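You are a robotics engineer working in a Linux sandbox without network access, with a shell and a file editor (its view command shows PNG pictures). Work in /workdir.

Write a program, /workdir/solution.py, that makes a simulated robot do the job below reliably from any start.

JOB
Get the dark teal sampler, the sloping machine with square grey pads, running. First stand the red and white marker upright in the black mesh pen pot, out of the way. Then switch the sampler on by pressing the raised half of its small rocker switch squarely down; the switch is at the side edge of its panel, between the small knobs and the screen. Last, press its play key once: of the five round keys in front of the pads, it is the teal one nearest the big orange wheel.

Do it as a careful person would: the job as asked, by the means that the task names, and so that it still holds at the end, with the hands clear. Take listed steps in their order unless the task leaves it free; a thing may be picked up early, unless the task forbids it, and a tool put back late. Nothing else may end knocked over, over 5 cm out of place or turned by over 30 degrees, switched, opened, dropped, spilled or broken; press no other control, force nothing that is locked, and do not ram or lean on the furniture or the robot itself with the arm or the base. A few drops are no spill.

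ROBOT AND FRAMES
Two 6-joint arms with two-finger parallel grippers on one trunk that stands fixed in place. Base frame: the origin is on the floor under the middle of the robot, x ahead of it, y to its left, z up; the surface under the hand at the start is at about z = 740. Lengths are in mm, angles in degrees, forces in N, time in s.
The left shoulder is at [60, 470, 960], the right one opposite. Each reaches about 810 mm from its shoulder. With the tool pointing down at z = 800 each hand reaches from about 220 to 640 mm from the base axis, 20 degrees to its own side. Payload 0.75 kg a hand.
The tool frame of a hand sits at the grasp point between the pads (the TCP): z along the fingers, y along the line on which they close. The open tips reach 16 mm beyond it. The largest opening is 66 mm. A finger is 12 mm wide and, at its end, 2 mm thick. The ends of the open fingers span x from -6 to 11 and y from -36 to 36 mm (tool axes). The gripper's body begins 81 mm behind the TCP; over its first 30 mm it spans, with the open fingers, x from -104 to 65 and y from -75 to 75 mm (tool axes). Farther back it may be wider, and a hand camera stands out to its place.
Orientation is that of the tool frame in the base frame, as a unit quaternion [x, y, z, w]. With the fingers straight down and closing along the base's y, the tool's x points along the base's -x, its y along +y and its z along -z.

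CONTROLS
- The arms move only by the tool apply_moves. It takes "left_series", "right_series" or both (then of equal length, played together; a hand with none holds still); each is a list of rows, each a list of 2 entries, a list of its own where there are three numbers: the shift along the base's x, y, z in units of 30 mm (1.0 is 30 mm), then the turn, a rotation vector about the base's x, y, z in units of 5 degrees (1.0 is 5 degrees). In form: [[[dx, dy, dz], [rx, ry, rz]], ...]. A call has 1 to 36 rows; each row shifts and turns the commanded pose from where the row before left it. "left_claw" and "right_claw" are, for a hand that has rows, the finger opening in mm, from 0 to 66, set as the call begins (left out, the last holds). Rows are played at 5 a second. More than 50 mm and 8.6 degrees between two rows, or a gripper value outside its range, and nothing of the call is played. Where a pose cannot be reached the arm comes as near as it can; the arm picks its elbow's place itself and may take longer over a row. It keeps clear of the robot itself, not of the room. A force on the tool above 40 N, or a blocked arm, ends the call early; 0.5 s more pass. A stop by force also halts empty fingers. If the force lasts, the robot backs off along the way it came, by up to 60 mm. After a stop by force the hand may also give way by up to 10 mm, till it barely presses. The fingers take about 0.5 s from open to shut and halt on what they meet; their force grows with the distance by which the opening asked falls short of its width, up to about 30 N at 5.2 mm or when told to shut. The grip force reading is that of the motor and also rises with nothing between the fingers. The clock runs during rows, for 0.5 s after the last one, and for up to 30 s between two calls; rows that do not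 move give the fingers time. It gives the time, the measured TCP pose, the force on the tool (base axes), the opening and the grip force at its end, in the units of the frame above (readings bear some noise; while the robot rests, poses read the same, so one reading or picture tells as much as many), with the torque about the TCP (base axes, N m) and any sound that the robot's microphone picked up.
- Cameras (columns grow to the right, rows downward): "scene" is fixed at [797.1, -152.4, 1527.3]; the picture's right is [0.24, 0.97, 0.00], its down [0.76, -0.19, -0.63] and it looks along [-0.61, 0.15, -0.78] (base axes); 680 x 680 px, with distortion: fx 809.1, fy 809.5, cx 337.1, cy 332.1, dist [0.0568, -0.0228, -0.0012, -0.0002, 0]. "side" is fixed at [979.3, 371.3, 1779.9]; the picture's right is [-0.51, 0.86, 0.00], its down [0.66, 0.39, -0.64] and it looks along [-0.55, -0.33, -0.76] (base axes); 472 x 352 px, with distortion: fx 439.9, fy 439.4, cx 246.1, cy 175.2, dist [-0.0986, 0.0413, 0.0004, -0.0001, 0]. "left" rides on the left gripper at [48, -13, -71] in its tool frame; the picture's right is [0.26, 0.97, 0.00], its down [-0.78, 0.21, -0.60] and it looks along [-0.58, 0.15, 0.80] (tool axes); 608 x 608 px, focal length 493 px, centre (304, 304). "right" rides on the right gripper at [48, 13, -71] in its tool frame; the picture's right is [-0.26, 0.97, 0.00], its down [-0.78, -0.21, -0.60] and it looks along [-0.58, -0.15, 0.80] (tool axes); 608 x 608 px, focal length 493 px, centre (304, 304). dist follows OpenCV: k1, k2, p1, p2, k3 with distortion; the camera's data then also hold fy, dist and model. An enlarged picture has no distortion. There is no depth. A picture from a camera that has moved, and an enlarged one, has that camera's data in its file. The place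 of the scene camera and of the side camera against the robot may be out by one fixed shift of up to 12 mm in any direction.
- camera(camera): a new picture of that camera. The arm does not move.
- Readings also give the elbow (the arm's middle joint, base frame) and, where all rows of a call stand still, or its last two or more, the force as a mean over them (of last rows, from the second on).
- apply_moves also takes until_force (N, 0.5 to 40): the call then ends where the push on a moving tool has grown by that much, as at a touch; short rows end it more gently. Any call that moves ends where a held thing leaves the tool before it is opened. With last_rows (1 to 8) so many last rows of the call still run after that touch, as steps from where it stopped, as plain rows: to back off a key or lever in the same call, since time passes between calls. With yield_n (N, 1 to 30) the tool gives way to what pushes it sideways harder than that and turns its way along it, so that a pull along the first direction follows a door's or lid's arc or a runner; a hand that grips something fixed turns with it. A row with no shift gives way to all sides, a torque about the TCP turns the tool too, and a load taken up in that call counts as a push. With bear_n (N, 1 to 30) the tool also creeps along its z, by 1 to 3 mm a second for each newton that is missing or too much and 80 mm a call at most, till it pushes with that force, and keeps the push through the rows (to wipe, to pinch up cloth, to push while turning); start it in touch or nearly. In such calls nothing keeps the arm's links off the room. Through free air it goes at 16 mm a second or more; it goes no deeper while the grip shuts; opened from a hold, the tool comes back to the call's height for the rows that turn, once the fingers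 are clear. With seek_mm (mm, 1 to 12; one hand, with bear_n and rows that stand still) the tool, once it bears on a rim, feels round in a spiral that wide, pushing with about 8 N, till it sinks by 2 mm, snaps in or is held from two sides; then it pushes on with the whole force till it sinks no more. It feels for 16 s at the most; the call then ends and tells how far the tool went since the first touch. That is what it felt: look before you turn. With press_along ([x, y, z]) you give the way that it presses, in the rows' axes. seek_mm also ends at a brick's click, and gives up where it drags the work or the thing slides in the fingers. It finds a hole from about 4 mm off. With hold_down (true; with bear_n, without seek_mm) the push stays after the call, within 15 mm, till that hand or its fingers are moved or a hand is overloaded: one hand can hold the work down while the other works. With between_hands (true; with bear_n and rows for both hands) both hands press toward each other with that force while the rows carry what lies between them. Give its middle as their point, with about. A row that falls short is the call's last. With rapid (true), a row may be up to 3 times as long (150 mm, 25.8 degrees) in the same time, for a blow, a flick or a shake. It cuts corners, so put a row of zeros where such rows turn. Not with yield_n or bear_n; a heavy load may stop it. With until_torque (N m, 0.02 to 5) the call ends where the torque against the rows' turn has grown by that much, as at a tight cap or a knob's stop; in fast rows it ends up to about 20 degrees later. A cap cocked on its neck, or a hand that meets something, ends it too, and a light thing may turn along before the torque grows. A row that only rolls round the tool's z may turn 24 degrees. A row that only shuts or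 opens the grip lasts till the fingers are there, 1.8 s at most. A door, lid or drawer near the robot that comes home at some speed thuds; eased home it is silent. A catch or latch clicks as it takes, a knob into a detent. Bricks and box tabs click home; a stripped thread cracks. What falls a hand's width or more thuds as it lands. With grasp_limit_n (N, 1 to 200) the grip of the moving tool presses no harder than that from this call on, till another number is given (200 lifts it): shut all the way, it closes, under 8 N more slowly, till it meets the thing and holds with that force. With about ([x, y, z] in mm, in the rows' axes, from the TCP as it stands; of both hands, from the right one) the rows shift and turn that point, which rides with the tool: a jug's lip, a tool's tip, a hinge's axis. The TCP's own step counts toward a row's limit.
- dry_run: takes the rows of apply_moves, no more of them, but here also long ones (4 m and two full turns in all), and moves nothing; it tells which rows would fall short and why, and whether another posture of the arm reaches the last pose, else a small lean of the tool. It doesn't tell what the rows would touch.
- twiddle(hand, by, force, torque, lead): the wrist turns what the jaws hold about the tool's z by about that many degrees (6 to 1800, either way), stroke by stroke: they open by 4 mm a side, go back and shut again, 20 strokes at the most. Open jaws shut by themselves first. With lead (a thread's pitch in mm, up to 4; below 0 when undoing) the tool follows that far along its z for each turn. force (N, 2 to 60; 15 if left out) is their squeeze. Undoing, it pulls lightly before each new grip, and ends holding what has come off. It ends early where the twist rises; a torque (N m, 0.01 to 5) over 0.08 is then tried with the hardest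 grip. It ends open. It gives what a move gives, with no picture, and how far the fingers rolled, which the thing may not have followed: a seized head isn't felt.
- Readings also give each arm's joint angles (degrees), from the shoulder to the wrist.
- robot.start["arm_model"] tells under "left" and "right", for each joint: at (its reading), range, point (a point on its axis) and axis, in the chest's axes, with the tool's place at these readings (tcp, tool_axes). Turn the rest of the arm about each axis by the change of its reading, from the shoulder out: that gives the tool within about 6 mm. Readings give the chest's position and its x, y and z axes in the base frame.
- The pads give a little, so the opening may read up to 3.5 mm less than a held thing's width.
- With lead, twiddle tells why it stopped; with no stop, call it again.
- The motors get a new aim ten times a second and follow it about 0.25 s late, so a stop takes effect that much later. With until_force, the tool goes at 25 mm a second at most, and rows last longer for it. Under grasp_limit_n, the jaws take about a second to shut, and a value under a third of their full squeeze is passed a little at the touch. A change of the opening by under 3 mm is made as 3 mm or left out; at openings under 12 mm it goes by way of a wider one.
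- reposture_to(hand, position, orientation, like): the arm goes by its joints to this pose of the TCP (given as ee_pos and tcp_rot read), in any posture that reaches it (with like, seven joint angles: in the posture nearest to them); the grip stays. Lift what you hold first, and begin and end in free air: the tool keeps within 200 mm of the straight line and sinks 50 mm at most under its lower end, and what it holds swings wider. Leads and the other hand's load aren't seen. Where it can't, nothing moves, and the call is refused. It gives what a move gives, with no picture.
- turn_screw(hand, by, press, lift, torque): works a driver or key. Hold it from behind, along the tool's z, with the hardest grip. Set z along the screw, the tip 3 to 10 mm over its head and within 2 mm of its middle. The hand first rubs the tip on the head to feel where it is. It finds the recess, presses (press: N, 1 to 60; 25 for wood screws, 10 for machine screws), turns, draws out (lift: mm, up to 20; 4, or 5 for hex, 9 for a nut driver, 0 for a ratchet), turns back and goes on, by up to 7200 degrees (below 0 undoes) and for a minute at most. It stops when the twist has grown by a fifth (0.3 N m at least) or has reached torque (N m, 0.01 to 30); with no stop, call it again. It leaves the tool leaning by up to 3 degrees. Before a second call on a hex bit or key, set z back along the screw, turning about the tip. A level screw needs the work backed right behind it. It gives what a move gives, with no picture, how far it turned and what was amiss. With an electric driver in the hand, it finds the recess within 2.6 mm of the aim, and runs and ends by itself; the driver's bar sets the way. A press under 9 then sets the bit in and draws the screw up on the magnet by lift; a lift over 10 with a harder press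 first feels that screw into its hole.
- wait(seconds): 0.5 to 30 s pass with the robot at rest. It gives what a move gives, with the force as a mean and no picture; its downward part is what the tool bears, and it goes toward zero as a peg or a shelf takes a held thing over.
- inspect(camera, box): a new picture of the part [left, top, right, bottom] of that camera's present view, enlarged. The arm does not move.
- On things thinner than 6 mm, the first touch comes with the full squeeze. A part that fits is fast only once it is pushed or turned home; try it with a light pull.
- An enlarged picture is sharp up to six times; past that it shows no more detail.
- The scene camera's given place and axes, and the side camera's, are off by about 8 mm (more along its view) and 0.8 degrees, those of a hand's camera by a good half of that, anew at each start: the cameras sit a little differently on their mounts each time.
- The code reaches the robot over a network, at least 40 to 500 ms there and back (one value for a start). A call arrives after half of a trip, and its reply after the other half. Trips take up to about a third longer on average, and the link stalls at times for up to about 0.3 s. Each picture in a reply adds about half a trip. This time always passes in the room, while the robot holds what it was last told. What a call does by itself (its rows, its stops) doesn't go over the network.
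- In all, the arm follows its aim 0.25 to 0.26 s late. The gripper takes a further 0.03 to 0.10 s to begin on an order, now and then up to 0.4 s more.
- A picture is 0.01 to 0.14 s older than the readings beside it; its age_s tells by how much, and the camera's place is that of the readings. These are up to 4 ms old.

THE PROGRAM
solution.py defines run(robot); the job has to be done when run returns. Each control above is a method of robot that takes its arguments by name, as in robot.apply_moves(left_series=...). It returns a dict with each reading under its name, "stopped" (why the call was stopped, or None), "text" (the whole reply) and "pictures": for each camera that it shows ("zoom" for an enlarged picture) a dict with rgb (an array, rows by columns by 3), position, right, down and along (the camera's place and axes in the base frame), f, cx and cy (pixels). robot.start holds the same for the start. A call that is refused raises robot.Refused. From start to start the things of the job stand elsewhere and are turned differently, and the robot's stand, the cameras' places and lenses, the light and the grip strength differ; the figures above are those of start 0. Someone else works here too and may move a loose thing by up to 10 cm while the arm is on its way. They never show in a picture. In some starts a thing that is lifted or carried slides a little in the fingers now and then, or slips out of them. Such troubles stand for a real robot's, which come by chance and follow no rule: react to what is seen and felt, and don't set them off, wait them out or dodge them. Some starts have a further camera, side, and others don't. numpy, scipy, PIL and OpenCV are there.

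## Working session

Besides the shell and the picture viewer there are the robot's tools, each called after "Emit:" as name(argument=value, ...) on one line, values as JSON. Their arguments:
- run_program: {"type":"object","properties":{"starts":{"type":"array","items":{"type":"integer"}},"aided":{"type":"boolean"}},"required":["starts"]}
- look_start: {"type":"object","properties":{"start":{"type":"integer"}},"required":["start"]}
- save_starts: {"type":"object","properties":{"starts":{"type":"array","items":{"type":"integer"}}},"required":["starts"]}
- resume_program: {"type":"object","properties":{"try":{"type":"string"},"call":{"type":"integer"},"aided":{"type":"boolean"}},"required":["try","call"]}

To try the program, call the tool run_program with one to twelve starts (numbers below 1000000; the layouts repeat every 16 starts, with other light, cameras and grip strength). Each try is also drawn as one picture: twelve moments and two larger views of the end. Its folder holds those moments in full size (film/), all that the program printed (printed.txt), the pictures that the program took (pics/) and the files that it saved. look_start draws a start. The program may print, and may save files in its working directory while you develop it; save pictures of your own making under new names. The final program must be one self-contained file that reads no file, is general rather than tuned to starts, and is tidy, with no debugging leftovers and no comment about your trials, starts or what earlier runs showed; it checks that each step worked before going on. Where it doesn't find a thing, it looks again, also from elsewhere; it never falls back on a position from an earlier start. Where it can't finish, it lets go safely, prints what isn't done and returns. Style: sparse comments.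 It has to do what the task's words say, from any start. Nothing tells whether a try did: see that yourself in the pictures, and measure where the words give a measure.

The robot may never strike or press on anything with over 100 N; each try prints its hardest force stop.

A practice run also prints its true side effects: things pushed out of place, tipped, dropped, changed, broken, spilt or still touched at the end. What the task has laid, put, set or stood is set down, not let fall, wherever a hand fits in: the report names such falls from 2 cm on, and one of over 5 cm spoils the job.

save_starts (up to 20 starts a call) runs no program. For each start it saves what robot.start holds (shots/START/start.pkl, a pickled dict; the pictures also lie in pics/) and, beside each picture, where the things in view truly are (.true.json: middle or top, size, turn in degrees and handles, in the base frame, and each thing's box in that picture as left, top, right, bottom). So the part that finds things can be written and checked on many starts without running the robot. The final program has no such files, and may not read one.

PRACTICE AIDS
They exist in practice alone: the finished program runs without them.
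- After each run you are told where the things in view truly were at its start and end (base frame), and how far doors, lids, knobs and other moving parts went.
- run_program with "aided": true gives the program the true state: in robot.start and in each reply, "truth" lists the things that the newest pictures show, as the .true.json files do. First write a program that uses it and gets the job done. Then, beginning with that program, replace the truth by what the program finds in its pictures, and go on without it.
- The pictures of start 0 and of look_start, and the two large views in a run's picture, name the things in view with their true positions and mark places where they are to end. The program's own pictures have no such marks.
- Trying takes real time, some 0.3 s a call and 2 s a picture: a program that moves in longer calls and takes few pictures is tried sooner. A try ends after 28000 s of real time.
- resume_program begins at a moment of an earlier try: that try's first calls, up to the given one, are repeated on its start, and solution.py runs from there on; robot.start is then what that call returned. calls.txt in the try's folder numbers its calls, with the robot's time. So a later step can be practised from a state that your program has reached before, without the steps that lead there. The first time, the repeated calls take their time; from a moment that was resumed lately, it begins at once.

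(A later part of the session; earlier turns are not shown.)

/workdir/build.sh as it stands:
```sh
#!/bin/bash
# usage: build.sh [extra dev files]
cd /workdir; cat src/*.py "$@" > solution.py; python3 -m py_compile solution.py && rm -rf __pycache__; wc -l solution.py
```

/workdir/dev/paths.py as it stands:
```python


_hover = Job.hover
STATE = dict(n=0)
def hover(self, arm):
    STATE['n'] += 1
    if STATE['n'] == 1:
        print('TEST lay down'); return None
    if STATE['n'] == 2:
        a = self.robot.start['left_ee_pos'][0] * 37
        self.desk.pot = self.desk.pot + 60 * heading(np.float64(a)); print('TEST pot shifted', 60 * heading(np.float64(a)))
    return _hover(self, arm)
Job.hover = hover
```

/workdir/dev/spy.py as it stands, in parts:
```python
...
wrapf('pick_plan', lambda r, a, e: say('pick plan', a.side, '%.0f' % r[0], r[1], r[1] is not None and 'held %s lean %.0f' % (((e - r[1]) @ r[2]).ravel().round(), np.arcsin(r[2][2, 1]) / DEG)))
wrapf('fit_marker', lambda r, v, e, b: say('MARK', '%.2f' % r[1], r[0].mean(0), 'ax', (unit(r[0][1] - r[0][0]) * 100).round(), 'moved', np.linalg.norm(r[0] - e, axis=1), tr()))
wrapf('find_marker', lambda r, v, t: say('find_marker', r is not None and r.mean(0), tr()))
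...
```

```bash
cd /workdir && cat src/40_arm.py src/45_plans.py
```

```text
# ---------------------------------------------------------------- desk and arms

class Desk:
    """What is known of the sampler and of the tall things near it."""

    def __init__(self):
        self.table = TABLE_GUESS
        self.origin = self.axes = self.yaw = self.pot = None
        self.glasses = []

    def set_sampler(self, origin, yaw):
        self.origin, self.yaw, self.axes = origin, yaw, panel_axes(yaw)
        self.table = origin[2] - PANEL_HEIGHT

    def on_panel(self, points):
        return self.origin + points @ self.axes.T

    def room(self, points):
        """The least gap between these points and anything solid."""
        height = points[:, 2] - self.table
        gaps = [height, np.maximum(points[:, 0] - STAND_FRONT, points[:, 2] - STAND_TOP)]
        cylinders = [(glass, GLASS_RADIUS + 15, GLASS_HEIGHT) for glass in self.glasses]
        if self.pot is not None:
            cylinders.append((self.pot, POT_RADIUS, POT_HEIGHT))
        for foot, radius, top in cylinders:
            gaps.append(np.maximum(np.linalg.norm((points - foot)[:, :2], axis=1) - radius, height - top))
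        if self.origin is not None:
            local = (points - self.origin) @ self.axes
            for low, high, rise in SAMPLER_SOLIDS:
                sheared = local - rise * local[:, :1] * UP
                gaps.append(np.maximum(low - local, sheared - high).max(1))
        return np.min(gaps)


def both_fingers(points, opening):
    points = points + [0, opening / 2, 0]
    return np.r_[points, points * [1, -1, 1]]


def between(start, end, step):
    """Evenly spaced points after start and up to end, no coordinate changing by more than step."""
    return np.linspace(start, end, 1 + max(1, int(np.ceil(np.max(np.abs(end - start) / step)))))[1:]


class Arm:
    """One arm and its camera. Postures are true joint angles: the readings plus their offsets."""

    LEVERS = np.array([600, 600, 450, 200, 250, 150])
    ERROR_SPREAD = np.r_[[2.5 * DEG] * 6, [0.7 * DEG] * 3, [5.0] * 3]
    # A stretched arm reads its friction as a great force unless shoulder and elbow pull back in turn.
    FOLD = np.array([(0, -19, -1, 0, 0, 0), (0, -17, 22, 0, 0, 0)]) * DEG

    def __init__(self, robot, side, desk):
        self.robot, self.side, self.desk = robot, side, desk
        start = robot.start
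        model, view = start["arm_model"][side], View(start["pictures"][side])
        chest, trunk = np.array(start["chest position"]), np.transpose(start["chest axes"])
        self.jointed = [low < high for low, high in model["range"]]
        self.zero, self.limits = (np.array(model[key])[self.jointed] * DEG for key in ("at", "range"))
        self.spins = unit(np.array(model["axis"])[self.jointed] @ trunk.T)
        self.pivots = np.array(model["point"])[self.jointed] @ trunk.T + chest
        self.shoulder = self.pivots[1]
        position = chest + trunk @ model["tcp"]
        axes = Rotation.from_matrix(trunk @ np.transpose(model["tool_axes"])).as_matrix()
        self.tool = position, axes
        self.mount = (view.position - position) @ axes, axes.T @ view.axes
        self.errors = np.zeros(12)  # joint offsets, then the turn and shift of the camera
        self.sightings, self.finger_marks = [], None
        self.read, self.aim, self.anchored = self.zero, self.zero, False
        self.claw, self.opening, self.load = WIDE, start[side + "_opening"], NO_POINTS
        self.clicks = 0
        # Per joint, the aim leads the reading by a sag and by friction in the sense of its last move.
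        self.lag = np.array([(0, 0.17), (-1.7, 1.3), (-0.3, 0.4), (0, 0.15), (0, 0.17), (0, 0.18)]) * DEG
        self.doubt = np.array([np.diag([0.5, 0.25]) ** 2 * band ** 2 for band in self.lag[:, 1]])
        self.sense = np.zeros(6)

    @property
    def posture(self):
        return self.read + self.errors[:6]

    def chain(self, q):
        """Position and axes of the tool, and each joint's point and axis."""
        turn, shift, pivots, spins = np.eye(3), np.zeros(3), [], []
        for pivot, spin, angle in zip(self.pivots, self.spins, q - self.zero):
            pivots.append(turn @ pivot + shift)
            spins.append(turn @ spin)
            turn = turn @ rot(spin * angle)
            shift = pivots[-1] - turn @ pivot
        return turn @ self.tool[0] + shift, turn @ self.tool[1], np.array(pivots), np.array(spins)

    def pose(self, q=None):
        return self.chain(self.posture if q is None else q)[:2]

    def invert(self, position, axes, q):
        for _ in range(40):
            at, turned, pivots, spins = self.chain(q)
            miss = np.r_[position - at, 200 * rotvec(axes @ turned.T)]
            if miss @ miss < 1e-4:
                return q
            slope = np.c_[np.cross(spins, at - pivots), 200 * spins]
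            step = np.linalg.solve(slope @ slope.T + 2 * np.eye(6), slope @ miss)
            q = q + step * min(1, 0.4 / np.abs(step).max())
        return None

    def solve(self, position, axes):
        """The elbow-up posture for a pose, if it keeps off the joints' limits and straight positions."""
        wrist = position + axes @ self.tool[1].T @ (self.pivots[4] - self.tool[0])
        longest = np.linalg.norm(self.pivots[2] - self.shoulder) + np.linalg.norm(self.pivots[4] - self.pivots[2])
        q = self.invert(position, axes, self.zero) if np.linalg.norm(wrist - self.shoulder) < longest else None
        if q is None:
            return None
        if np.sin(q[4]) < 0:
            q = q * [1, 1, 1, 1, -1, 1] + [0, 0, 0, np.pi, 0, np.pi]
        q = (q + np.pi) % (2 * np.pi) - np.pi
        low, high = self.limits.T + [[5 * DEG], [-5 * DEG]] + self.errors[:6]
        return q if (q > low).all() and (q < high).all() and q[2] > 32 * DEG and q[4] > 14 * DEG else None

    def clearance(self, q, opening, extra=NO_POINTS):
        """The hand's least gap to the desk and to its own arm; the fingertips count only as extra points."""
        position, axes, pivots, _ = self.chain(q)
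        local = np.r_[HAND, both_fingers(FINGER_SHANK, opening), extra]
        points = position + local @ axes.T
        column = np.linalg.norm((points - self.shoulder)[:, :2], axis=1).min() - 130
        front, back = points[local[:, 2] > -134] - pivots[4], unit(pivots[2] - pivots[4])
        forearm = front - np.maximum(front @ back, 0)[:, None] * back
        return min(self.desk.room(points), column, 3 * (np.linalg.norm(forearm, axis=1).min() - 35))

    def gap(self, q):
        """The clearance with the fingertips and with what they hold."""
        return self.clearance(q, self.claw, np.r_[both_fingers(FINGER_TIP, self.claw), self.load])

    def route(self, goal):
        """A way through the joints to a posture, lifted at the shoulder as far as needed."""
        start = self.posture
        lead = [start] + [start + bend for bend in self.FOLD if start[2] < min(50 * DEG, goal[2] - 15 * DEG)]
        enough = min(30, self.gap(start) - 3, self.gap(goal) - 3)
        best = -np.inf, None
        for lift in np.outer([0, 4, 8, 14, 22, 32], [0, -DEG, 0, 0, 0, 0]):
            corners = lead + ([lead[-1] + lift, goal + lift, goal] if lift.any() else [goal])
            path = np.concatenate([between(a, b, np.minimum(26 / self.LEVERS, 5.5 * DEG))
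                                   for a, b in zip(corners, corners[1:])])
            best = max(best, (min(map(self.gap, path)), path), key=lambda way: way[0])
            if best[0] >= enough:
                break
        if best[0] < min(0, self.gap(start) - 3):
            raise Unfinished(f"the {self.side} arm has no free way")
        return best[1]

    def straight(self, position, axes, step):
        """The postures on the tool's straight way to a pose."""
        path, (start, turned) = [self.posture], self.pose()
        turn = rotvec(axes @ turned.T)
        count = 1 + int(max(np.linalg.norm(position - start) / step, np.linalg.norm(turn) / (4 * DEG)))
        for part in np.arange(1, count + 1) / count:
            path.append(self.invert(start + part * (position - start), rot(part * turn) @ turned, path[-1]))
            if path[-1] is None:
                raise Unfinished(f"the {self.side} arm cannot reach so far")
        return path[1:]

    def take(self, reply):
        """Keep the readings of a reply, and tell why the call was stopped, if it was."""
        rough = np.array(reply[self.side + "_joint angles"])[self.jointed] * DEG
        axes = Rotation.from_quat(reply[self.side + "_tcp_rot"]).as_matrix()
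        fine = self.invert(np.array(reply[self.side + "_ee_pos"]), axes, rough)
        self.read = rough if fine is None else fine
        self.opening = reply[self.side + "_opening"]
        self.clicks += sum(line.count("click") for line in reply["text"].splitlines() if line.startswith("heard"))
        return reply["stopped"]

    def play(self, rows):
        return self.take(self.robot.apply_moves(**{self.side + "_series": rows, self.side + "_claw": self.claw}))

    def grip(self, opening):
        self.claw = float(opening)
        self.play([STILL] * 4)

    def release(self):
        self.load = NO_POINTS
        self.grip(AJAR)

    def check_hold(self):
        if len(self.load) and self.opening < 11:
            self.load = NO_POINTS
            raise Lost

    def anchor(self):
        """Rows only shift the commanded pose, so set it to a known one that leaves the arm where it is."""
        self.aim, self.sense = self.read + self.lags(self.read, 0), np.zeros(6)
        (position, axes), like = self.pose(self.aim), np.zeros(len(self.jointed))
        like[self.jointed] = self.read / DEG
        with suppress(self.robot.Refused):
            self.anchored = not self.take(self.robot.reposture_to(
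                hand=self.side, position=position.tolist(), like=like.tolist(),
                orientation=Rotation.from_matrix(axes).as_quat().tolist()))

    def lag_weights(self, q, sense):
        """The shoulder's sag and friction grow with the reach."""
        load = np.ones(6)
        load[1] = np.linalg.norm((self.chain(q)[2][4] - self.shoulder)[:2]) / 600
        return np.c_[load, load * sense]

    def lags(self, q, sense):
        return (self.lag * self.lag_weights(q, sense)).sum(1)

    def learn_lag(self, moved):
        for j, weights in enumerate(self.lag_weights(self.read, self.sense)):
            size = self.lag[j, 1]
            self.doubt[j] += np.diag([0.3, 0.1]) ** 2 * size ** 2 * min(0.15 + moved / 150, 1.5)
            if abs(self.sense[j]) == 1:
                spread = self.doubt[j] @ weights
                gain = spread / (weights @ spread + (0.05 * size + 0.12 * DEG) ** 2)
                self.lag[j] += gain * (self.aim[j] - self.read[j] - weights @ self.lag[j])
                self.lag[j, 1] = max(self.lag[j, 1], 0.08 * DEG)
                self.doubt[j] -= np.outer(gain, spread)

    def follow(self, path, free=True):
        """Play a list of postures and tell why it was stopped, if it was. Free moves refine the lag."""
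        aims, before, last = [self.aim], self.read, self.posture
        for q in path:
            self.sense, last = np.clip(self.sense + (q - last) / (0.15 * DEG), -1, 1), q
            aim = q - self.errors[:6] + self.lags(q, self.sense)
            (p, a), (p_next, a_next) = self.pose(aims[-1]), self.pose(aim)
            parts = max(np.linalg.norm(p_next - p) / 42, np.linalg.norm(rotvec(a_next @ a.T)) / (7.5 * DEG))
            aims += list(np.linspace(aims[-1], aim, 2 + int(parts))[1:])
        self.aim, poses = aims[-1], [self.pose(aim) for aim in aims]
        rows = [[((p_next - p) / 30).tolist(), (rotvec(a_next @ a.T) / (5 * DEG)).tolist()]
                for (p, a), (p_next, a_next) in zip(poses, poses[1:])] + [STILL]
        for first in range(0, len(rows), 36):
            stopped = self.play(rows[first:first + 36])
            if stopped:
                self.anchored = False
                break
        self.check_hold()
        if free and self.anchored:
            self.learn_lag(np.abs(self.read - before) @ self.LEVERS)
        return stopped

    def move(self, way, free=True):
        """Follow the way that a function gives, anew after a stop, which friction alone can cause."""
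        for _ in range(6):
            if not self.anchored:
                self.anchor()
            stopped = self.follow(way(), free)
            if not stopped:
                return
        raise Unfinished(f"the {self.side} arm is held up ({stopped})")

    def travel(self, goal):
        if goal is None:
            raise Unfinished(f"the {self.side} arm cannot reach so far")
        self.move(lambda: self.route(goal))

    def line(self, position, axes, step=15, free=True):
        self.move(lambda: self.straight(position, axes, step), free)

    def settle(self, position, axes, slack, along=UP):
        """Repeat a straight move till the tool is within the slack across and along a direction."""
        for _ in range(7):
            self.line(position, axes)
            miss = self.pose()[0] - position
            if np.linalg.norm(np.cross(miss, along)) < slack[0] and abs(miss @ along) < slack[1]:
                return

    def poise(self, position, axes, normal):
        """Come to rest just over a place. Steps that all go down leave the friction as it will be in a push."""
        for slack in (1.8, 2.2, 2.6, 3, 3.5):
            self.travel(self.solve(position + 50 * normal, axes))
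            for height in (33, 19, 8):
                self.line(position + height * normal, axes)
            miss = self.pose()[0] - position
            if np.linalg.norm(np.cross(miss, normal)) < slack:
                return
        raise Unfinished(f"the {self.side} hand does not get into place")

    def park(self):
        place = self.shoulder * [1, 0.95, 1] + [270, 0, 125]
        if np.linalg.norm(self.pose()[0] - place) > 70:
            self.travel(self.solve(place, frame(-UP, self.shoulder - place)))

    def camera(self, read, errors):
        position, axes = self.pose(read + errors[:6])
        return position + axes @ (self.mount[0] + errors[9:]), axes @ rot(errors[6:9]) @ self.mount[1]

    def look(self):
        """A picture from the hand, with the camera's place put right."""
        view = View(self.robot.camera(camera=self.side)["pictures"][self.side])
        axes = view.axes @ self.mount[1].T
        read = self.invert(view.position - axes @ self.mount[0], axes, self.read)
        self.read = self.read if read is None else read
        view.position, view.axes = self.camera(self.read, self.errors)
        position, axes = self.pose()
        view.hide(np.split(position + both_fingers(FINGER_HULL, self.opening) @ axes.T, 2))
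        return view

    def viewpoints(self, target, distance):
        """Postures that show the target between the open fingers, or beside their load, with the line of sight."""
        out = unit((target - self.shoulder) * [1, 1, 0])
        spot = [0.3 * np.sign(self.mount[0][1]), -0.42, 1] if len(self.load) else [0, -0.17, 1]
        found = []
        for tilt, swing, roll in product((-25, 0, 20, 40, 58), (-22, 0, 22), range(-160, 161, 40)):
            axes = rot(np.cross(out, UP) * tilt * DEG) @ rot(out * swing * DEG) @ frame(-UP, -out) @ rot(roll * DEG * UP)
            sight = axes @ self.mount[1] @ unit(spot)
            q = self.solve(target - distance * sight - axes @ self.mount[0], axes) if sight[2] < -0.5 else None
            if q is not None and q[2] > 40 * DEG and self.gap(q) > 45:
                found.append((q, sight))
        return found

    def look_at(self, target, distance, seen_from=()):
        """Look steeply at a target, from a posture unlike those given; None if there is none."""
        def cost(viewpoint):
            q, sight = viewpoint
            novelty = min([np.linalg.norm((q - other) * [1, 1.5, 1, 1.5, 1.5, 0.5]) for other in seen_from] + [1.6])
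            return np.arccos(-sight[2]) + 0.15 * np.abs(q - self.posture).max() - novelty

        if not len(self.load):
            self.claw = WIDE
        viewpoints = self.viewpoints(target, distance) or self.viewpoints(target, distance + 90)
        if not viewpoints:
            return None
        self.travel(min(viewpoints, key=cost)[0])
        return self.look()

    def in_camera(self, points, errors):
        """Tool points in the camera's axes."""
        return (points - self.mount[0] - errors[9:]) @ rot(errors[6:9]) @ self.mount[1]

    def mark_fingers(self, view):
        """Keep the outlines of the open fingertips, if they show against a bright ground."""
        part = np.linspace(0.1, 0.9, 9)[:, None]
        way = np.repeat(FINGER_EDGES[:, 1] - FINGER_EDGES[:, 0], 9, 0)
        line = np.repeat(FINGER_EDGES[:, 0], 9, 0) + np.tile(part, (3, 1)) * way
        points, ahead, inside = (both_fingers(p, self.opening) for p in (line, line + 0.01 * way, 0 * line + [2, 4, -4]))
        uv, ahead, inside = (view.pixels(self.in_camera(p, self.errors)) for p in (points, ahead, inside))
        normal = unit(ahead - uv)[:, ::-1] * [1, -1]
        normal *= np.sign(((inside - uv) * normal).sum(1))[:, None]
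        shifts = np.array(list(product(range(-90, 91, 2), repeat=2)))
        for finger in np.split(np.arange(len(uv)), 2):
            outer, inner = (sample(view.tone, uv[finger] + shifts[:, None] + d * normal[finger]) for d in (-4, 4))
            uv[finger] += shifts[np.nan_to_num(outer - inner).clip(-0.2, 0.6).sum(1).argmax()]
        offset, height = edge_steps(view.tone, uv, normal, 7)
        good = height > 0.25
        if good.reshape(6, 9).sum(1).min() >= 5:
            self.finger_marks = points[good], view.rays(uv + offset[:, None] * normal)[good] @ view.axes, normal[good]
        return self.finger_marks is not None

    def misfits(self, errors, origin, yaw):
        """How badly these errors and this sampler pose explain all that the camera has seen."""
        parts = [errors / self.ERROR_SPREAD]
        if self.finger_marks:
            points, rays, normal = self.finger_marks
            local = self.in_camera(points, errors)
            parts.append(250 * ((local / local[:, 2:] - rays / rays[:, 2:])[:, :2] * normal).sum(1))
        for read, turn, shift, middle in self.sightings:
            position, axes = self.camera(read, errors)
            local = turn @ middle + shift
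            parts.append((position + axes @ local - origin - panel_axes(yaw) @ middle) / (0.002 * np.linalg.norm(local)))
            parts.append(rotvec(axes @ turn @ panel_axes(yaw).T) / (0.2 * DEG))
        return np.concatenate(parts)


# ---------------------------------------------------------------- plans

def hand_gap(arm, q):
    position, axes = arm.pose(q)
    return arm.desk.room(position + HAND @ axes.T)


def strain(q):
    """The cost of a nearly straight elbow or wrist."""
    return max(50 - q[2] / DEG, 0) + 0.35 * max(36 - q[4] / DEG, 0)


def grasps(ends):
    """Cost, position and axes of grasps, best near the cap's end with the fingers slanting along the marker."""
    tips = both_fingers(FINGER_TIP, 2 * MARKER_RADIUS) - [3, 0, 0]
    found = []
    for top, from_end, slant, lean in product((1, 0), (24, 60), (28, 21, 14, 7, 0), (0, 7, -7, 14, -14, 21, -21)):
        down = unit((ends[1 - top] - ends[top]) * [1, 1, 0])
        axes = rot(down * lean * DEG) @ frame(np.sin(slant * DEG) * down - np.cos(slant * DEG) * UP, -down)
        depth = (MARKER_RADIUS - 1 + (tips @ axes[2]).min()) / axes[2, 2]
        cost = 0.4 * (28 - slant) + 0.06 * lean ** 2 + 15 * (1 - top) + 4 * (from_end - 24)
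        found.append((cost, ends[top] + from_end * down - axes @ [3, 0, depth], axes))
    return sorted(found, key=lambda grasp: grasp[0])


def reach_cost(arm, position, axes):
    """How awkward it is to go down to a grasp; infinite where it cannot be done."""
    postures = [arm.solve(position - back * axes[:, 2], axes) for back in (0, 60)]
    if any(q is None or arm.clearance(q, AJAR) < 3 for q in postures):
        return np.inf
    gap = min(hand_gap(arm, q) for q in postures)
    return 0.25 * max(24 - gap, 0) ** 2 + strain(postures[0]) if gap > 6 else np.inf


def stand_plan(arm, held, near=None):
    """Cost, spot on the pot's floor and tool axes to stand the held marker there.

    Where the hand would pass too low over the desk, the marker leans away from it, close to the pot's wall.
    """
    top, foot = sorted(held, key=np.linalg.norm)
    down = unit(foot - top)
    lean = np.clip(22 * DEG - np.arctan2(down[2], -down[0]), 0, 15 * DEG)
    aside = np.interp(lean / DEG, (3, 7, 15), (0, 12, 0))
    best = np.inf, None, None
    for ahead in heading(np.arange(0, 360, 10) * DEG):
        across, spot = np.cross(UP, ahead), arm.desk.pot + POT_FLOOR * UP + aside * ahead
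        axes = rot(across * lean) @ frame(-UP, across) @ frame(down, np.array([0.0, -1, 0])).T
        postures = [arm.solve(spot - axes @ foot + shift, axes) for shift in (0, 125 * UP, 20 * UP - 60 * axes[:, 2])]
        if any(q is None or arm.clearance(q, AJAR, both_fingers(FINGER_TIP, AJAR)) < 2 for q in postures):
            continue
        cost = 1.2 * lean / DEG + max(30 - min(hand_gap(arm, q) for q in postures), 0)
        cost += sum(3 * abs(q[3]) + strain(q) for q in postures[:2])
        cost += 0 if near is None else 20 * np.abs(postures[1] - near).max()
        best = min(best, (cost, spot, axes), key=lambda plan: plan[0])
    return best


def pick_plan(arm, ends):
    """Cost, position and axes of the best grasp; one that calls for a second grasp is the last resort."""
    best, standing = (np.inf, None, None), {}
    for cost, position, axes in grasps(ends):
        if cost >= best[0]:
            break
        cost += reach_cost(arm, position, axes)
        if cost < best[0]:
            held = (ends - position) @ axes
            hold = round(abs(held[1, 2] - held[0, 2]) / 5), round(np.abs(held[:, 0]).max() / 30)
            if hold not in standing:
                standing[hold] = min(stand_plan(arm, held)[0], 250)
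            best = min(best, (cost + standing[hold], position, axes), key=lambda plan: plan[0])
    return best


def lay_plan(arm, held, near):
    """Cost, position and axes that lay the held marker on the most open spot near a place."""
    best = np.inf, None, None
    for x, y, ahead in product((0, -45, 45), (0, -60, 60), heading(np.arange(0, 360, 45) * DEG)):
        axes = frame(ahead, -UP) @ frame(held[1] - held[0], UP).T
        position = [near[0] + x, near[1] + y, arm.desk.table + MARKER_RADIUS + 2] - axes @ held.mean(0)
        postures = [arm.solve(position + height * UP, axes) for height in (0, 70)]
        if all(q is not None and arm.clearance(q, AJAR, arm.load) > 6 for q in postures):
            cost = 0.05 * np.hypot(x, y) + 5 * np.abs(postures[1] - arm.posture).max() - hand_gap(arm, postures[0])
            best = min(best, (cost, position, axes), key=lambda plan: plan[0])
    return best


def touching_point(axes, normal, finger):
    """The point of one open finger's tip that meets a surface first."""
    middle = (FINGER_TIP.mean(0) + [0, WIDE / 2, 0]) * [1, finger, 1]
    return middle + np.clip(-normal @ axes / 0.25, -1, 1) * [4.8, 1.1, 0]


def press_plan(arm, point, styles):
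    """Cost, tool axes and touching point for a press with one open finger, the other standing clear."""
    normal, target = arm.desk.axes[:, 2], arm.desk.on_panel(point)
    best = np.inf, None, None
    square = frame(-normal, (arm.shoulder - target) * [1, 1, 0])
    for (cost, tilt, lean), swing, finger in product(styles, range(-84, 85, 12), (1, -1)):
        cost += 0.03 * abs(swing)
        if cost >= best[0]:
            continue
        axes = rot(swing * DEG * normal) @ square @ rot(np.array([finger * lean, -tilt, 0]) * DEG)
        tip = touching_point(axes, normal, finger)
        postures = [arm.solve(target + height * normal - axes @ tip, axes) for height in (-3, 50)]
        if all(q is not None for q in postures):
            gap = arm.clearance(postures[0], WIDE, (FINGER_TIP + [0, WIDE / 2, 0]) * [1, -finger, 1])
            if gap > 3:
                cost += 1.5 * max(10 - gap, 0) + strain(postures[0])
                best = min(best, (cost, axes, tip), key=lambda plan: plan[0])
    return best
```

```bash
cd /workdir && cat src/50_job.py
```

```text
# ---------------------------------------------------------------- the job

class Job:
    def __init__(self, robot):
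        self.robot, self.desk = robot, Desk()
        self.arms = [Arm(robot, side, self.desk) for side in ("left", "right")]
        self.fixed = [name for name in robot.start["pictures"] if name not in ("left", "right")]
        self.first_views = [View(robot.start["pictures"][name]) for name in self.fixed + ["right", "left"]]
        self.marker = None

    def overview(self):
        """The fixed cameras' views with both arms out of the way."""
        for arm in self.arms:
            arm.park()
        return [View(self.robot.camera(camera=name)["pictures"][name]) for name in self.fixed]

    def lookouts(self):
        """Ever more views of the desk: from the fixed cameras, then from each hand high above it."""
        yield from self.overview()
        for arm in self.arms:
            for x, y in ((340, 230), (340, 0), (480, -60), (480, 200), (340, -200), (380, 440)):
                self.make_way(arm)
                view = arm.look_at(np.array([x, y * np.sign(arm.shoulder[1]), self.desk.table]), 400)
                if view:
                    yield view

    def make_way(self, arm):
        for other in self.arms:
            if other is not arm:
                other.park()

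    def find_sampler(self):
        for view in chain(self.first_views, self.lookouts()):
            found = find_panel(view, TABLE_GUESS)
            if found:
                axes, sight = view.axes @ found[0], view.axes @ found[1]
                origin = view.position + sight * (TABLE_GUESS + PANEL_HEIGHT - view.position[2]) / sight[2]
                self.desk.set_sampler(origin, np.arctan2(axes[1, 0], axes[0, 0]))
                return
        raise Unfinished("the sampler was not found")

    def refit(self):
        """Fit the errors of both arms and the sampler's pose to all sightings."""
        arms = [arm for arm in self.arms if arm.sightings]

        def misfits(x):
            parts = [arm.misfits(errors, x[:3], x[3]) for arm, errors in zip(arms, x[4:].reshape(-1, 12))]
            return np.r_[np.concatenate(parts), (x[2] - PANEL_HEIGHT - TABLE_GUESS) / 10]

        guess = np.concatenate([self.desk.origin, [self.desk.yaw]] + [arm.errors for arm in arms])
        scale = np.concatenate([[10, 10, 10, DEG]] + [arm.ERROR_SPREAD for arm in arms])
        x = least_squares(misfits, guess, x_scale=scale, loss="soft_l1", f_scale=2, max_nfev=40).x
        self.desk.set_sampler(x[:3], x[3])
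        for arm, errors in zip(arms, x[4:].reshape(-1, 12)):
            arm.errors = errors

    def sight_panel(self, arm, view):
        """Add a hand's view of the panel to the calibration, if it shows the panel where it can be."""
        found = view and find_panel(view, self.desk.table)
        if found:
            turn, shift, middle = found
            if np.linalg.norm(view.position + view.axes @ (turn @ middle + shift) - self.desk.on_panel(middle)) < 110:
                arm.sightings.append((arm.read, *found))
                self.refit()

    def calibrate(self, arm):
        tried = []
        while len(arm.sightings) < 4:
            if len(tried) > 9:
                raise Unfinished(f"the {arm.side} camera does not get the sampler's panel in view")
            self.sight_panel(arm, arm.look_at(self.desk.on_panel(PANEL_MIDDLE), 290, tried))
            tried.append(arm.posture)
        for x, y in product((330, 390), (0, -120, -240, 120)):
            view = arm.look_at(np.array([x, y, self.desk.table]), 220)
            if view and arm.mark_fingers(view):
                self.refit()
                return
        raise Unfinished(f"the {arm.side} camera does not make out its fingertips")

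    def choose(self, cost, what):
        """The arm that does something at the least cost, made ready for it."""
        def total(arm):
            if arm.finger_marks:
                return cost(arm)
            return cost(arm) + 10 if arm.viewpoints(self.desk.on_panel(PANEL_MIDDLE), 290) else np.inf

        while True:
            least, arm = min(((total(arm), arm) for arm in self.arms), key=lambda pair: pair[0])
            if least == np.inf:
                raise Unfinished(f"neither hand can get at {what}")
            self.make_way(arm)
            if arm.finger_marks:
                return arm
            self.calibrate(arm)

    def nearest(self, *places):
        return self.choose(lambda arm: sum(np.linalg.norm(place - arm.shoulder) for place in places) / 10, "the sampler")

    def seek(self, find, hints, *others):
        """Go to one hinted place after another till a hand's camera finds the thing there."""
        for hint in hints:
            arm, tried = self.nearest(hint, *others), []
            for distance in (270, 370):
                view = arm.look_at(hint, distance, tried)
                found = find(view, hint) if view else None
                if found is not None:
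                    return found
                tried.append(arm.posture)
        return None

    def pot_hints(self, views):
        for view in views:
            place, score = find_pot(view, self.desk.table)
            if score > 0.4:
                yield place

    def marker_hints(self, views):
        for view in views:
            ends = find_marker(view, self.desk.table)
            if ends is not None and np.hypot(*ends.mean(0)[:2]) < REACH:
                yield ends.mean(0)

    def survey(self):
        """Rough places of the sampler, the glass, the pot and the marker."""
        self.find_sampler()
        views = self.overview()
        self.desk.glasses = [glass for view in views for glass in find_glasses(view, self.desk.table)]
        self.desk.pot = next(self.pot_hints(chain(views, self.first_views, self.lookouts())), None)
        self.marker = next(self.marker_hints(chain(views, self.first_views, self.lookouts())), None)
        if self.desk.pot is None or self.marker is None:
            raise Unfinished("the pot or the marker was not found")

    def locate_pot(self):
        def find(view, hint):
            place, score = find_pot(view, self.desk.table, hint, 130)
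            return place if score > 0.5 else None

        hints = (place + POT_HEIGHT / 2 * UP for place in chain([self.desk.pot], self.pot_hints(self.lookouts())))
        pot = self.seek(find, hints, self.marker)
        if pot is None:
            raise Unfinished("the pot was not found")
        self.desk.pot = pot

    def locate_marker(self):
        return self.seek(lambda view, hint: find_marker(view, self.desk.table),
                         chain([self.marker], self.marker_hints(self.lookouts())), self.desk.pot)

    def pick(self, arm, ends):
        """Take the marker, following what the camera sees on the way down."""
        _, position, axes = pick_plan(arm, ends)
        arm.claw = AJAR
        arm.travel(arm.solve(position - 60 * axes[:, 2], axes))

        def follow_marker(slack):
            nonlocal ends, position
            seen, match = fit_marker(arm.look(), ends, UP)
            if match < 0.3 or np.linalg.norm(seen - ends, axis=1).max() > slack:
                raise Lost
            held_end = np.linalg.norm(ends - position, axis=1).argmin()
            position, ends = position + (seen - ends)[held_end] * [1, 1, 0], seen

        try:
            follow_marker(12)
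            arm.settle(position - 22 * axes[:, 2], axes, (2.5, 4), axes[:, 2])
            follow_marker(12)
            arm.line(position, axes, 8, free=False)
            follow_marker(7)
            arm.grip(0)
            if not 12 < arm.opening < 24:
                raise Lost
        except Lost:
            arm.grip(AJAR)
            arm.line(position - 60 * axes[:, 2], axes, free=False)
            raise
        at, turned = arm.pose()
        arm.load = np.linspace(*(ends - at) @ turned, 8)
        arm.line(at + 100 * UP, turned, free=False)

    def measure_hold(self, arm, view):
        """The ends of the held marker in the tool frame, as the camera shows them now."""
        (position, axes), pads = arm.pose(), np.array([3, 0, 8])
        held = arm.load[[0, -1]] - pads
        slid = [position + (pads + (held + shift * unit(held[1] - held[0])) @ rot([0, -swing * DEG, 0])) @ axes.T
                for swing, shift in product(range(-21, 52, 3), range(-8, 9, 4))]
        ends, match = fit_marker(view, position + (pads + held) @ axes.T, axes[:, 1], slid)
        if match > 0.5:
            arm.load = np.linspace(*(ends - position) @ axes, 8)
        return arm.load[[0, -1]]

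    def pot_stays(self, arm, view):
        """Look down past the held marker at the pot, and from elsewhere if it does not show in its place."""
        pot, posture, (position, axes) = self.desk.pot, arm.posture, arm.pose()
        view.hide(marker_parts(position + arm.load[[0, -1]] @ axes.T))
        seen, score = find_pot(view, self.desk.table, pot, 130)
        if score < 0.28 or np.linalg.norm(seen - pot) > 9:
            self.locate_pot()
            if np.linalg.norm(self.desk.pot - pot) > 7:
                return False
            arm.travel(posture)
        return True

    def hover(self, arm):
        """Bring the held marker upright over the pot; gives its spot and the tool's axes, or None if it cannot."""
        near, held = None, self.measure_hold(arm, arm.look())
        for _ in range(5):
            _, spot, axes = stand_plan(arm, held, near)
            if spot is None:
                return None
            near = arm.solve(spot + 125 * UP - axes @ max(held, key=np.linalg.norm), axes)
            arm.travel(near)
            view = arm.look()
            before, held = held, self.measure_hold(arm, view)
            if self.pot_stays(arm, view) and np.linalg.norm(held - before, axis=1).max() < 7:
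                return spot, axes
        return None

    def stand(self, arm, spot, axes):
        """Lower the held marker onto the pot's floor and let go."""
        position = spot - axes @ max(arm.load, key=np.linalg.norm)
        for height in (105, 25):
            arm.settle(position + height * UP, axes, (5, 6))
        foot = max(self.measure_hold(arm, arm.look()), key=np.linalg.norm)
        position[2] = spot[2] + 1 - axes[2] @ foot
        arm.line(position, axes, 6, free=False)
        arm.release()
        arm.line(position + 20 * UP - 60 * axes[:, 2], axes, free=False)

    def lay_down(self, arm):
        _, position, axes = lay_plan(arm, self.measure_hold(arm, arm.look()), self.marker)
        if position is None:
            raise Unfinished("there is no room to lay the marker down")
        self.marker = position + axes @ arm.load.mean(0)
        arm.travel(arm.solve(position + 70 * UP, axes))
        arm.settle(position + 20 * UP, axes, (5, 4))
        arm.line(position, axes, 6, free=False)
        arm.release()
        arm.line(position + 70 * UP, axes, free=False)

    def marker_stands(self):
        arm, views, tried = self.nearest(self.desk.pot, self.marker), [], []
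        for _ in range(3):
            view = arm.look_at(self.desk.pot + POT_HEIGHT * UP, 250, tried)
            if view is None:
                break
            pot, score = find_pot(view, self.desk.table, self.desk.pot, 130)
            if score > 0.45:
                self.desk.pot = pot
            if any(stands_in_pot([view, other], self.desk.pot) for other in views):
                return True
            views.append(view)
            tried.append(arm.posture)
        return False

    def stow_marker(self):
        self.locate_pot()
        for _ in range(8):
            ends = self.locate_marker()
            if ends is None:
                if self.marker_stands():
                    return
                raise Unfinished("the marker was not found")
            self.marker = ends.mean(0)
            arm = self.choose(lambda arm: pick_plan(arm, ends)[0], "the marker")
            try:
                self.pick(arm, ends)
            except Lost:
                continue
            try:
                plan = self.hover(arm)
                if plan is None:
                    self.lay_down(arm)
                    continue
                self.stand(arm, *plan)
            except Lost:
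                self.marker = arm.pose()[0] * [1, 1, 0] + self.desk.table * UP
            if self.marker_stands():
                return
        raise Unfinished("the marker would not stay in the hand")

    def press(self, what, point, styles, depth):
        """One push along the panel's normal, to that depth under the point; tells the arm that did it."""
        arm = self.choose(lambda arm: 3 * press_plan(arm, point, styles)[0], what)
        _, axes, tip = press_plan(arm, point, styles)
        normal, touch = self.desk.axes[:, 2], self.desk.on_panel(point) - axes @ tip
        arm.claw = WIDE
        arm.clicks = 0
        arm.poise(touch, axes, normal)
        at, turned = arm.pose()
        arm.follow(arm.straight(at - ((at - touch) @ normal + depth) * normal, turned, 1), free=False)
        arm.line(at + ((arm.pose()[0] - at) @ normal + 23) * normal, turned, 6, free=False)
        arm.line(touch + 50 * normal, axes, free=False)
        return arm

    def screen_lit(self, arm):
        tried = []
        for _ in range(2):
            view = arm.look_at(self.desk.on_panel(SCREEN_SIGHT), 330, tried)
            if view and screen_glow(view, self.desk) > 0.4:
                return True
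            tried.append(arm.posture)
        return False

    def switch_on(self):
        for depth in (7, 9, 11, 11):
            if self.screen_lit(self.press("the switch", ROCKER, ROCKER_STYLES, depth)):
                return
        raise Unfinished("the screen stays dark")

    def play(self):
        for depth in (5, 7.5, 10, 10):
            if self.press("the play key", PLAY_KEY, KEY_STYLES, depth).clicks:
                return
        raise Unfinished("the key does not click")

    def withdraw(self):
        for arm in self.arms:
            try:
                if len(arm.load):
                    self.lay_down(arm)
                arm.park()
            except (Unfinished, Lost, self.robot.Refused) as trouble:
                print(f"The {arm.side} hand is not withdrawn:", trouble)


def run(robot):
    job = Job(robot)
    steps = [("the marker is not in the pot", job.stow_marker), ("the sampler is not switched on", job.switch_on),
             ("the play key is not pressed", job.play)]
    try:
        job.survey()
        while steps:
            steps[0][1]()
            steps.pop(0)
        print("Done: the marker stands in the pot, the sampler is on and its play key was pressed.")
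    except (Unfinished, robot.Refused) as trouble:
        print(f"Stopped, as {trouble}:", ", ".join(text for text, _ in steps))
    job.withdraw()
```

```bash
cd /workdir && sed -i "s/wrapf('fit_marker', lambda r, v, e, b: /wrapf('fit_marker', lambda r, v, e, b, *x: /" dev/spy.py && cp -r src dev/src_v3 && ./build.sh dev/paths.py dev/spy.py
```

```text
1345 solution.py
```

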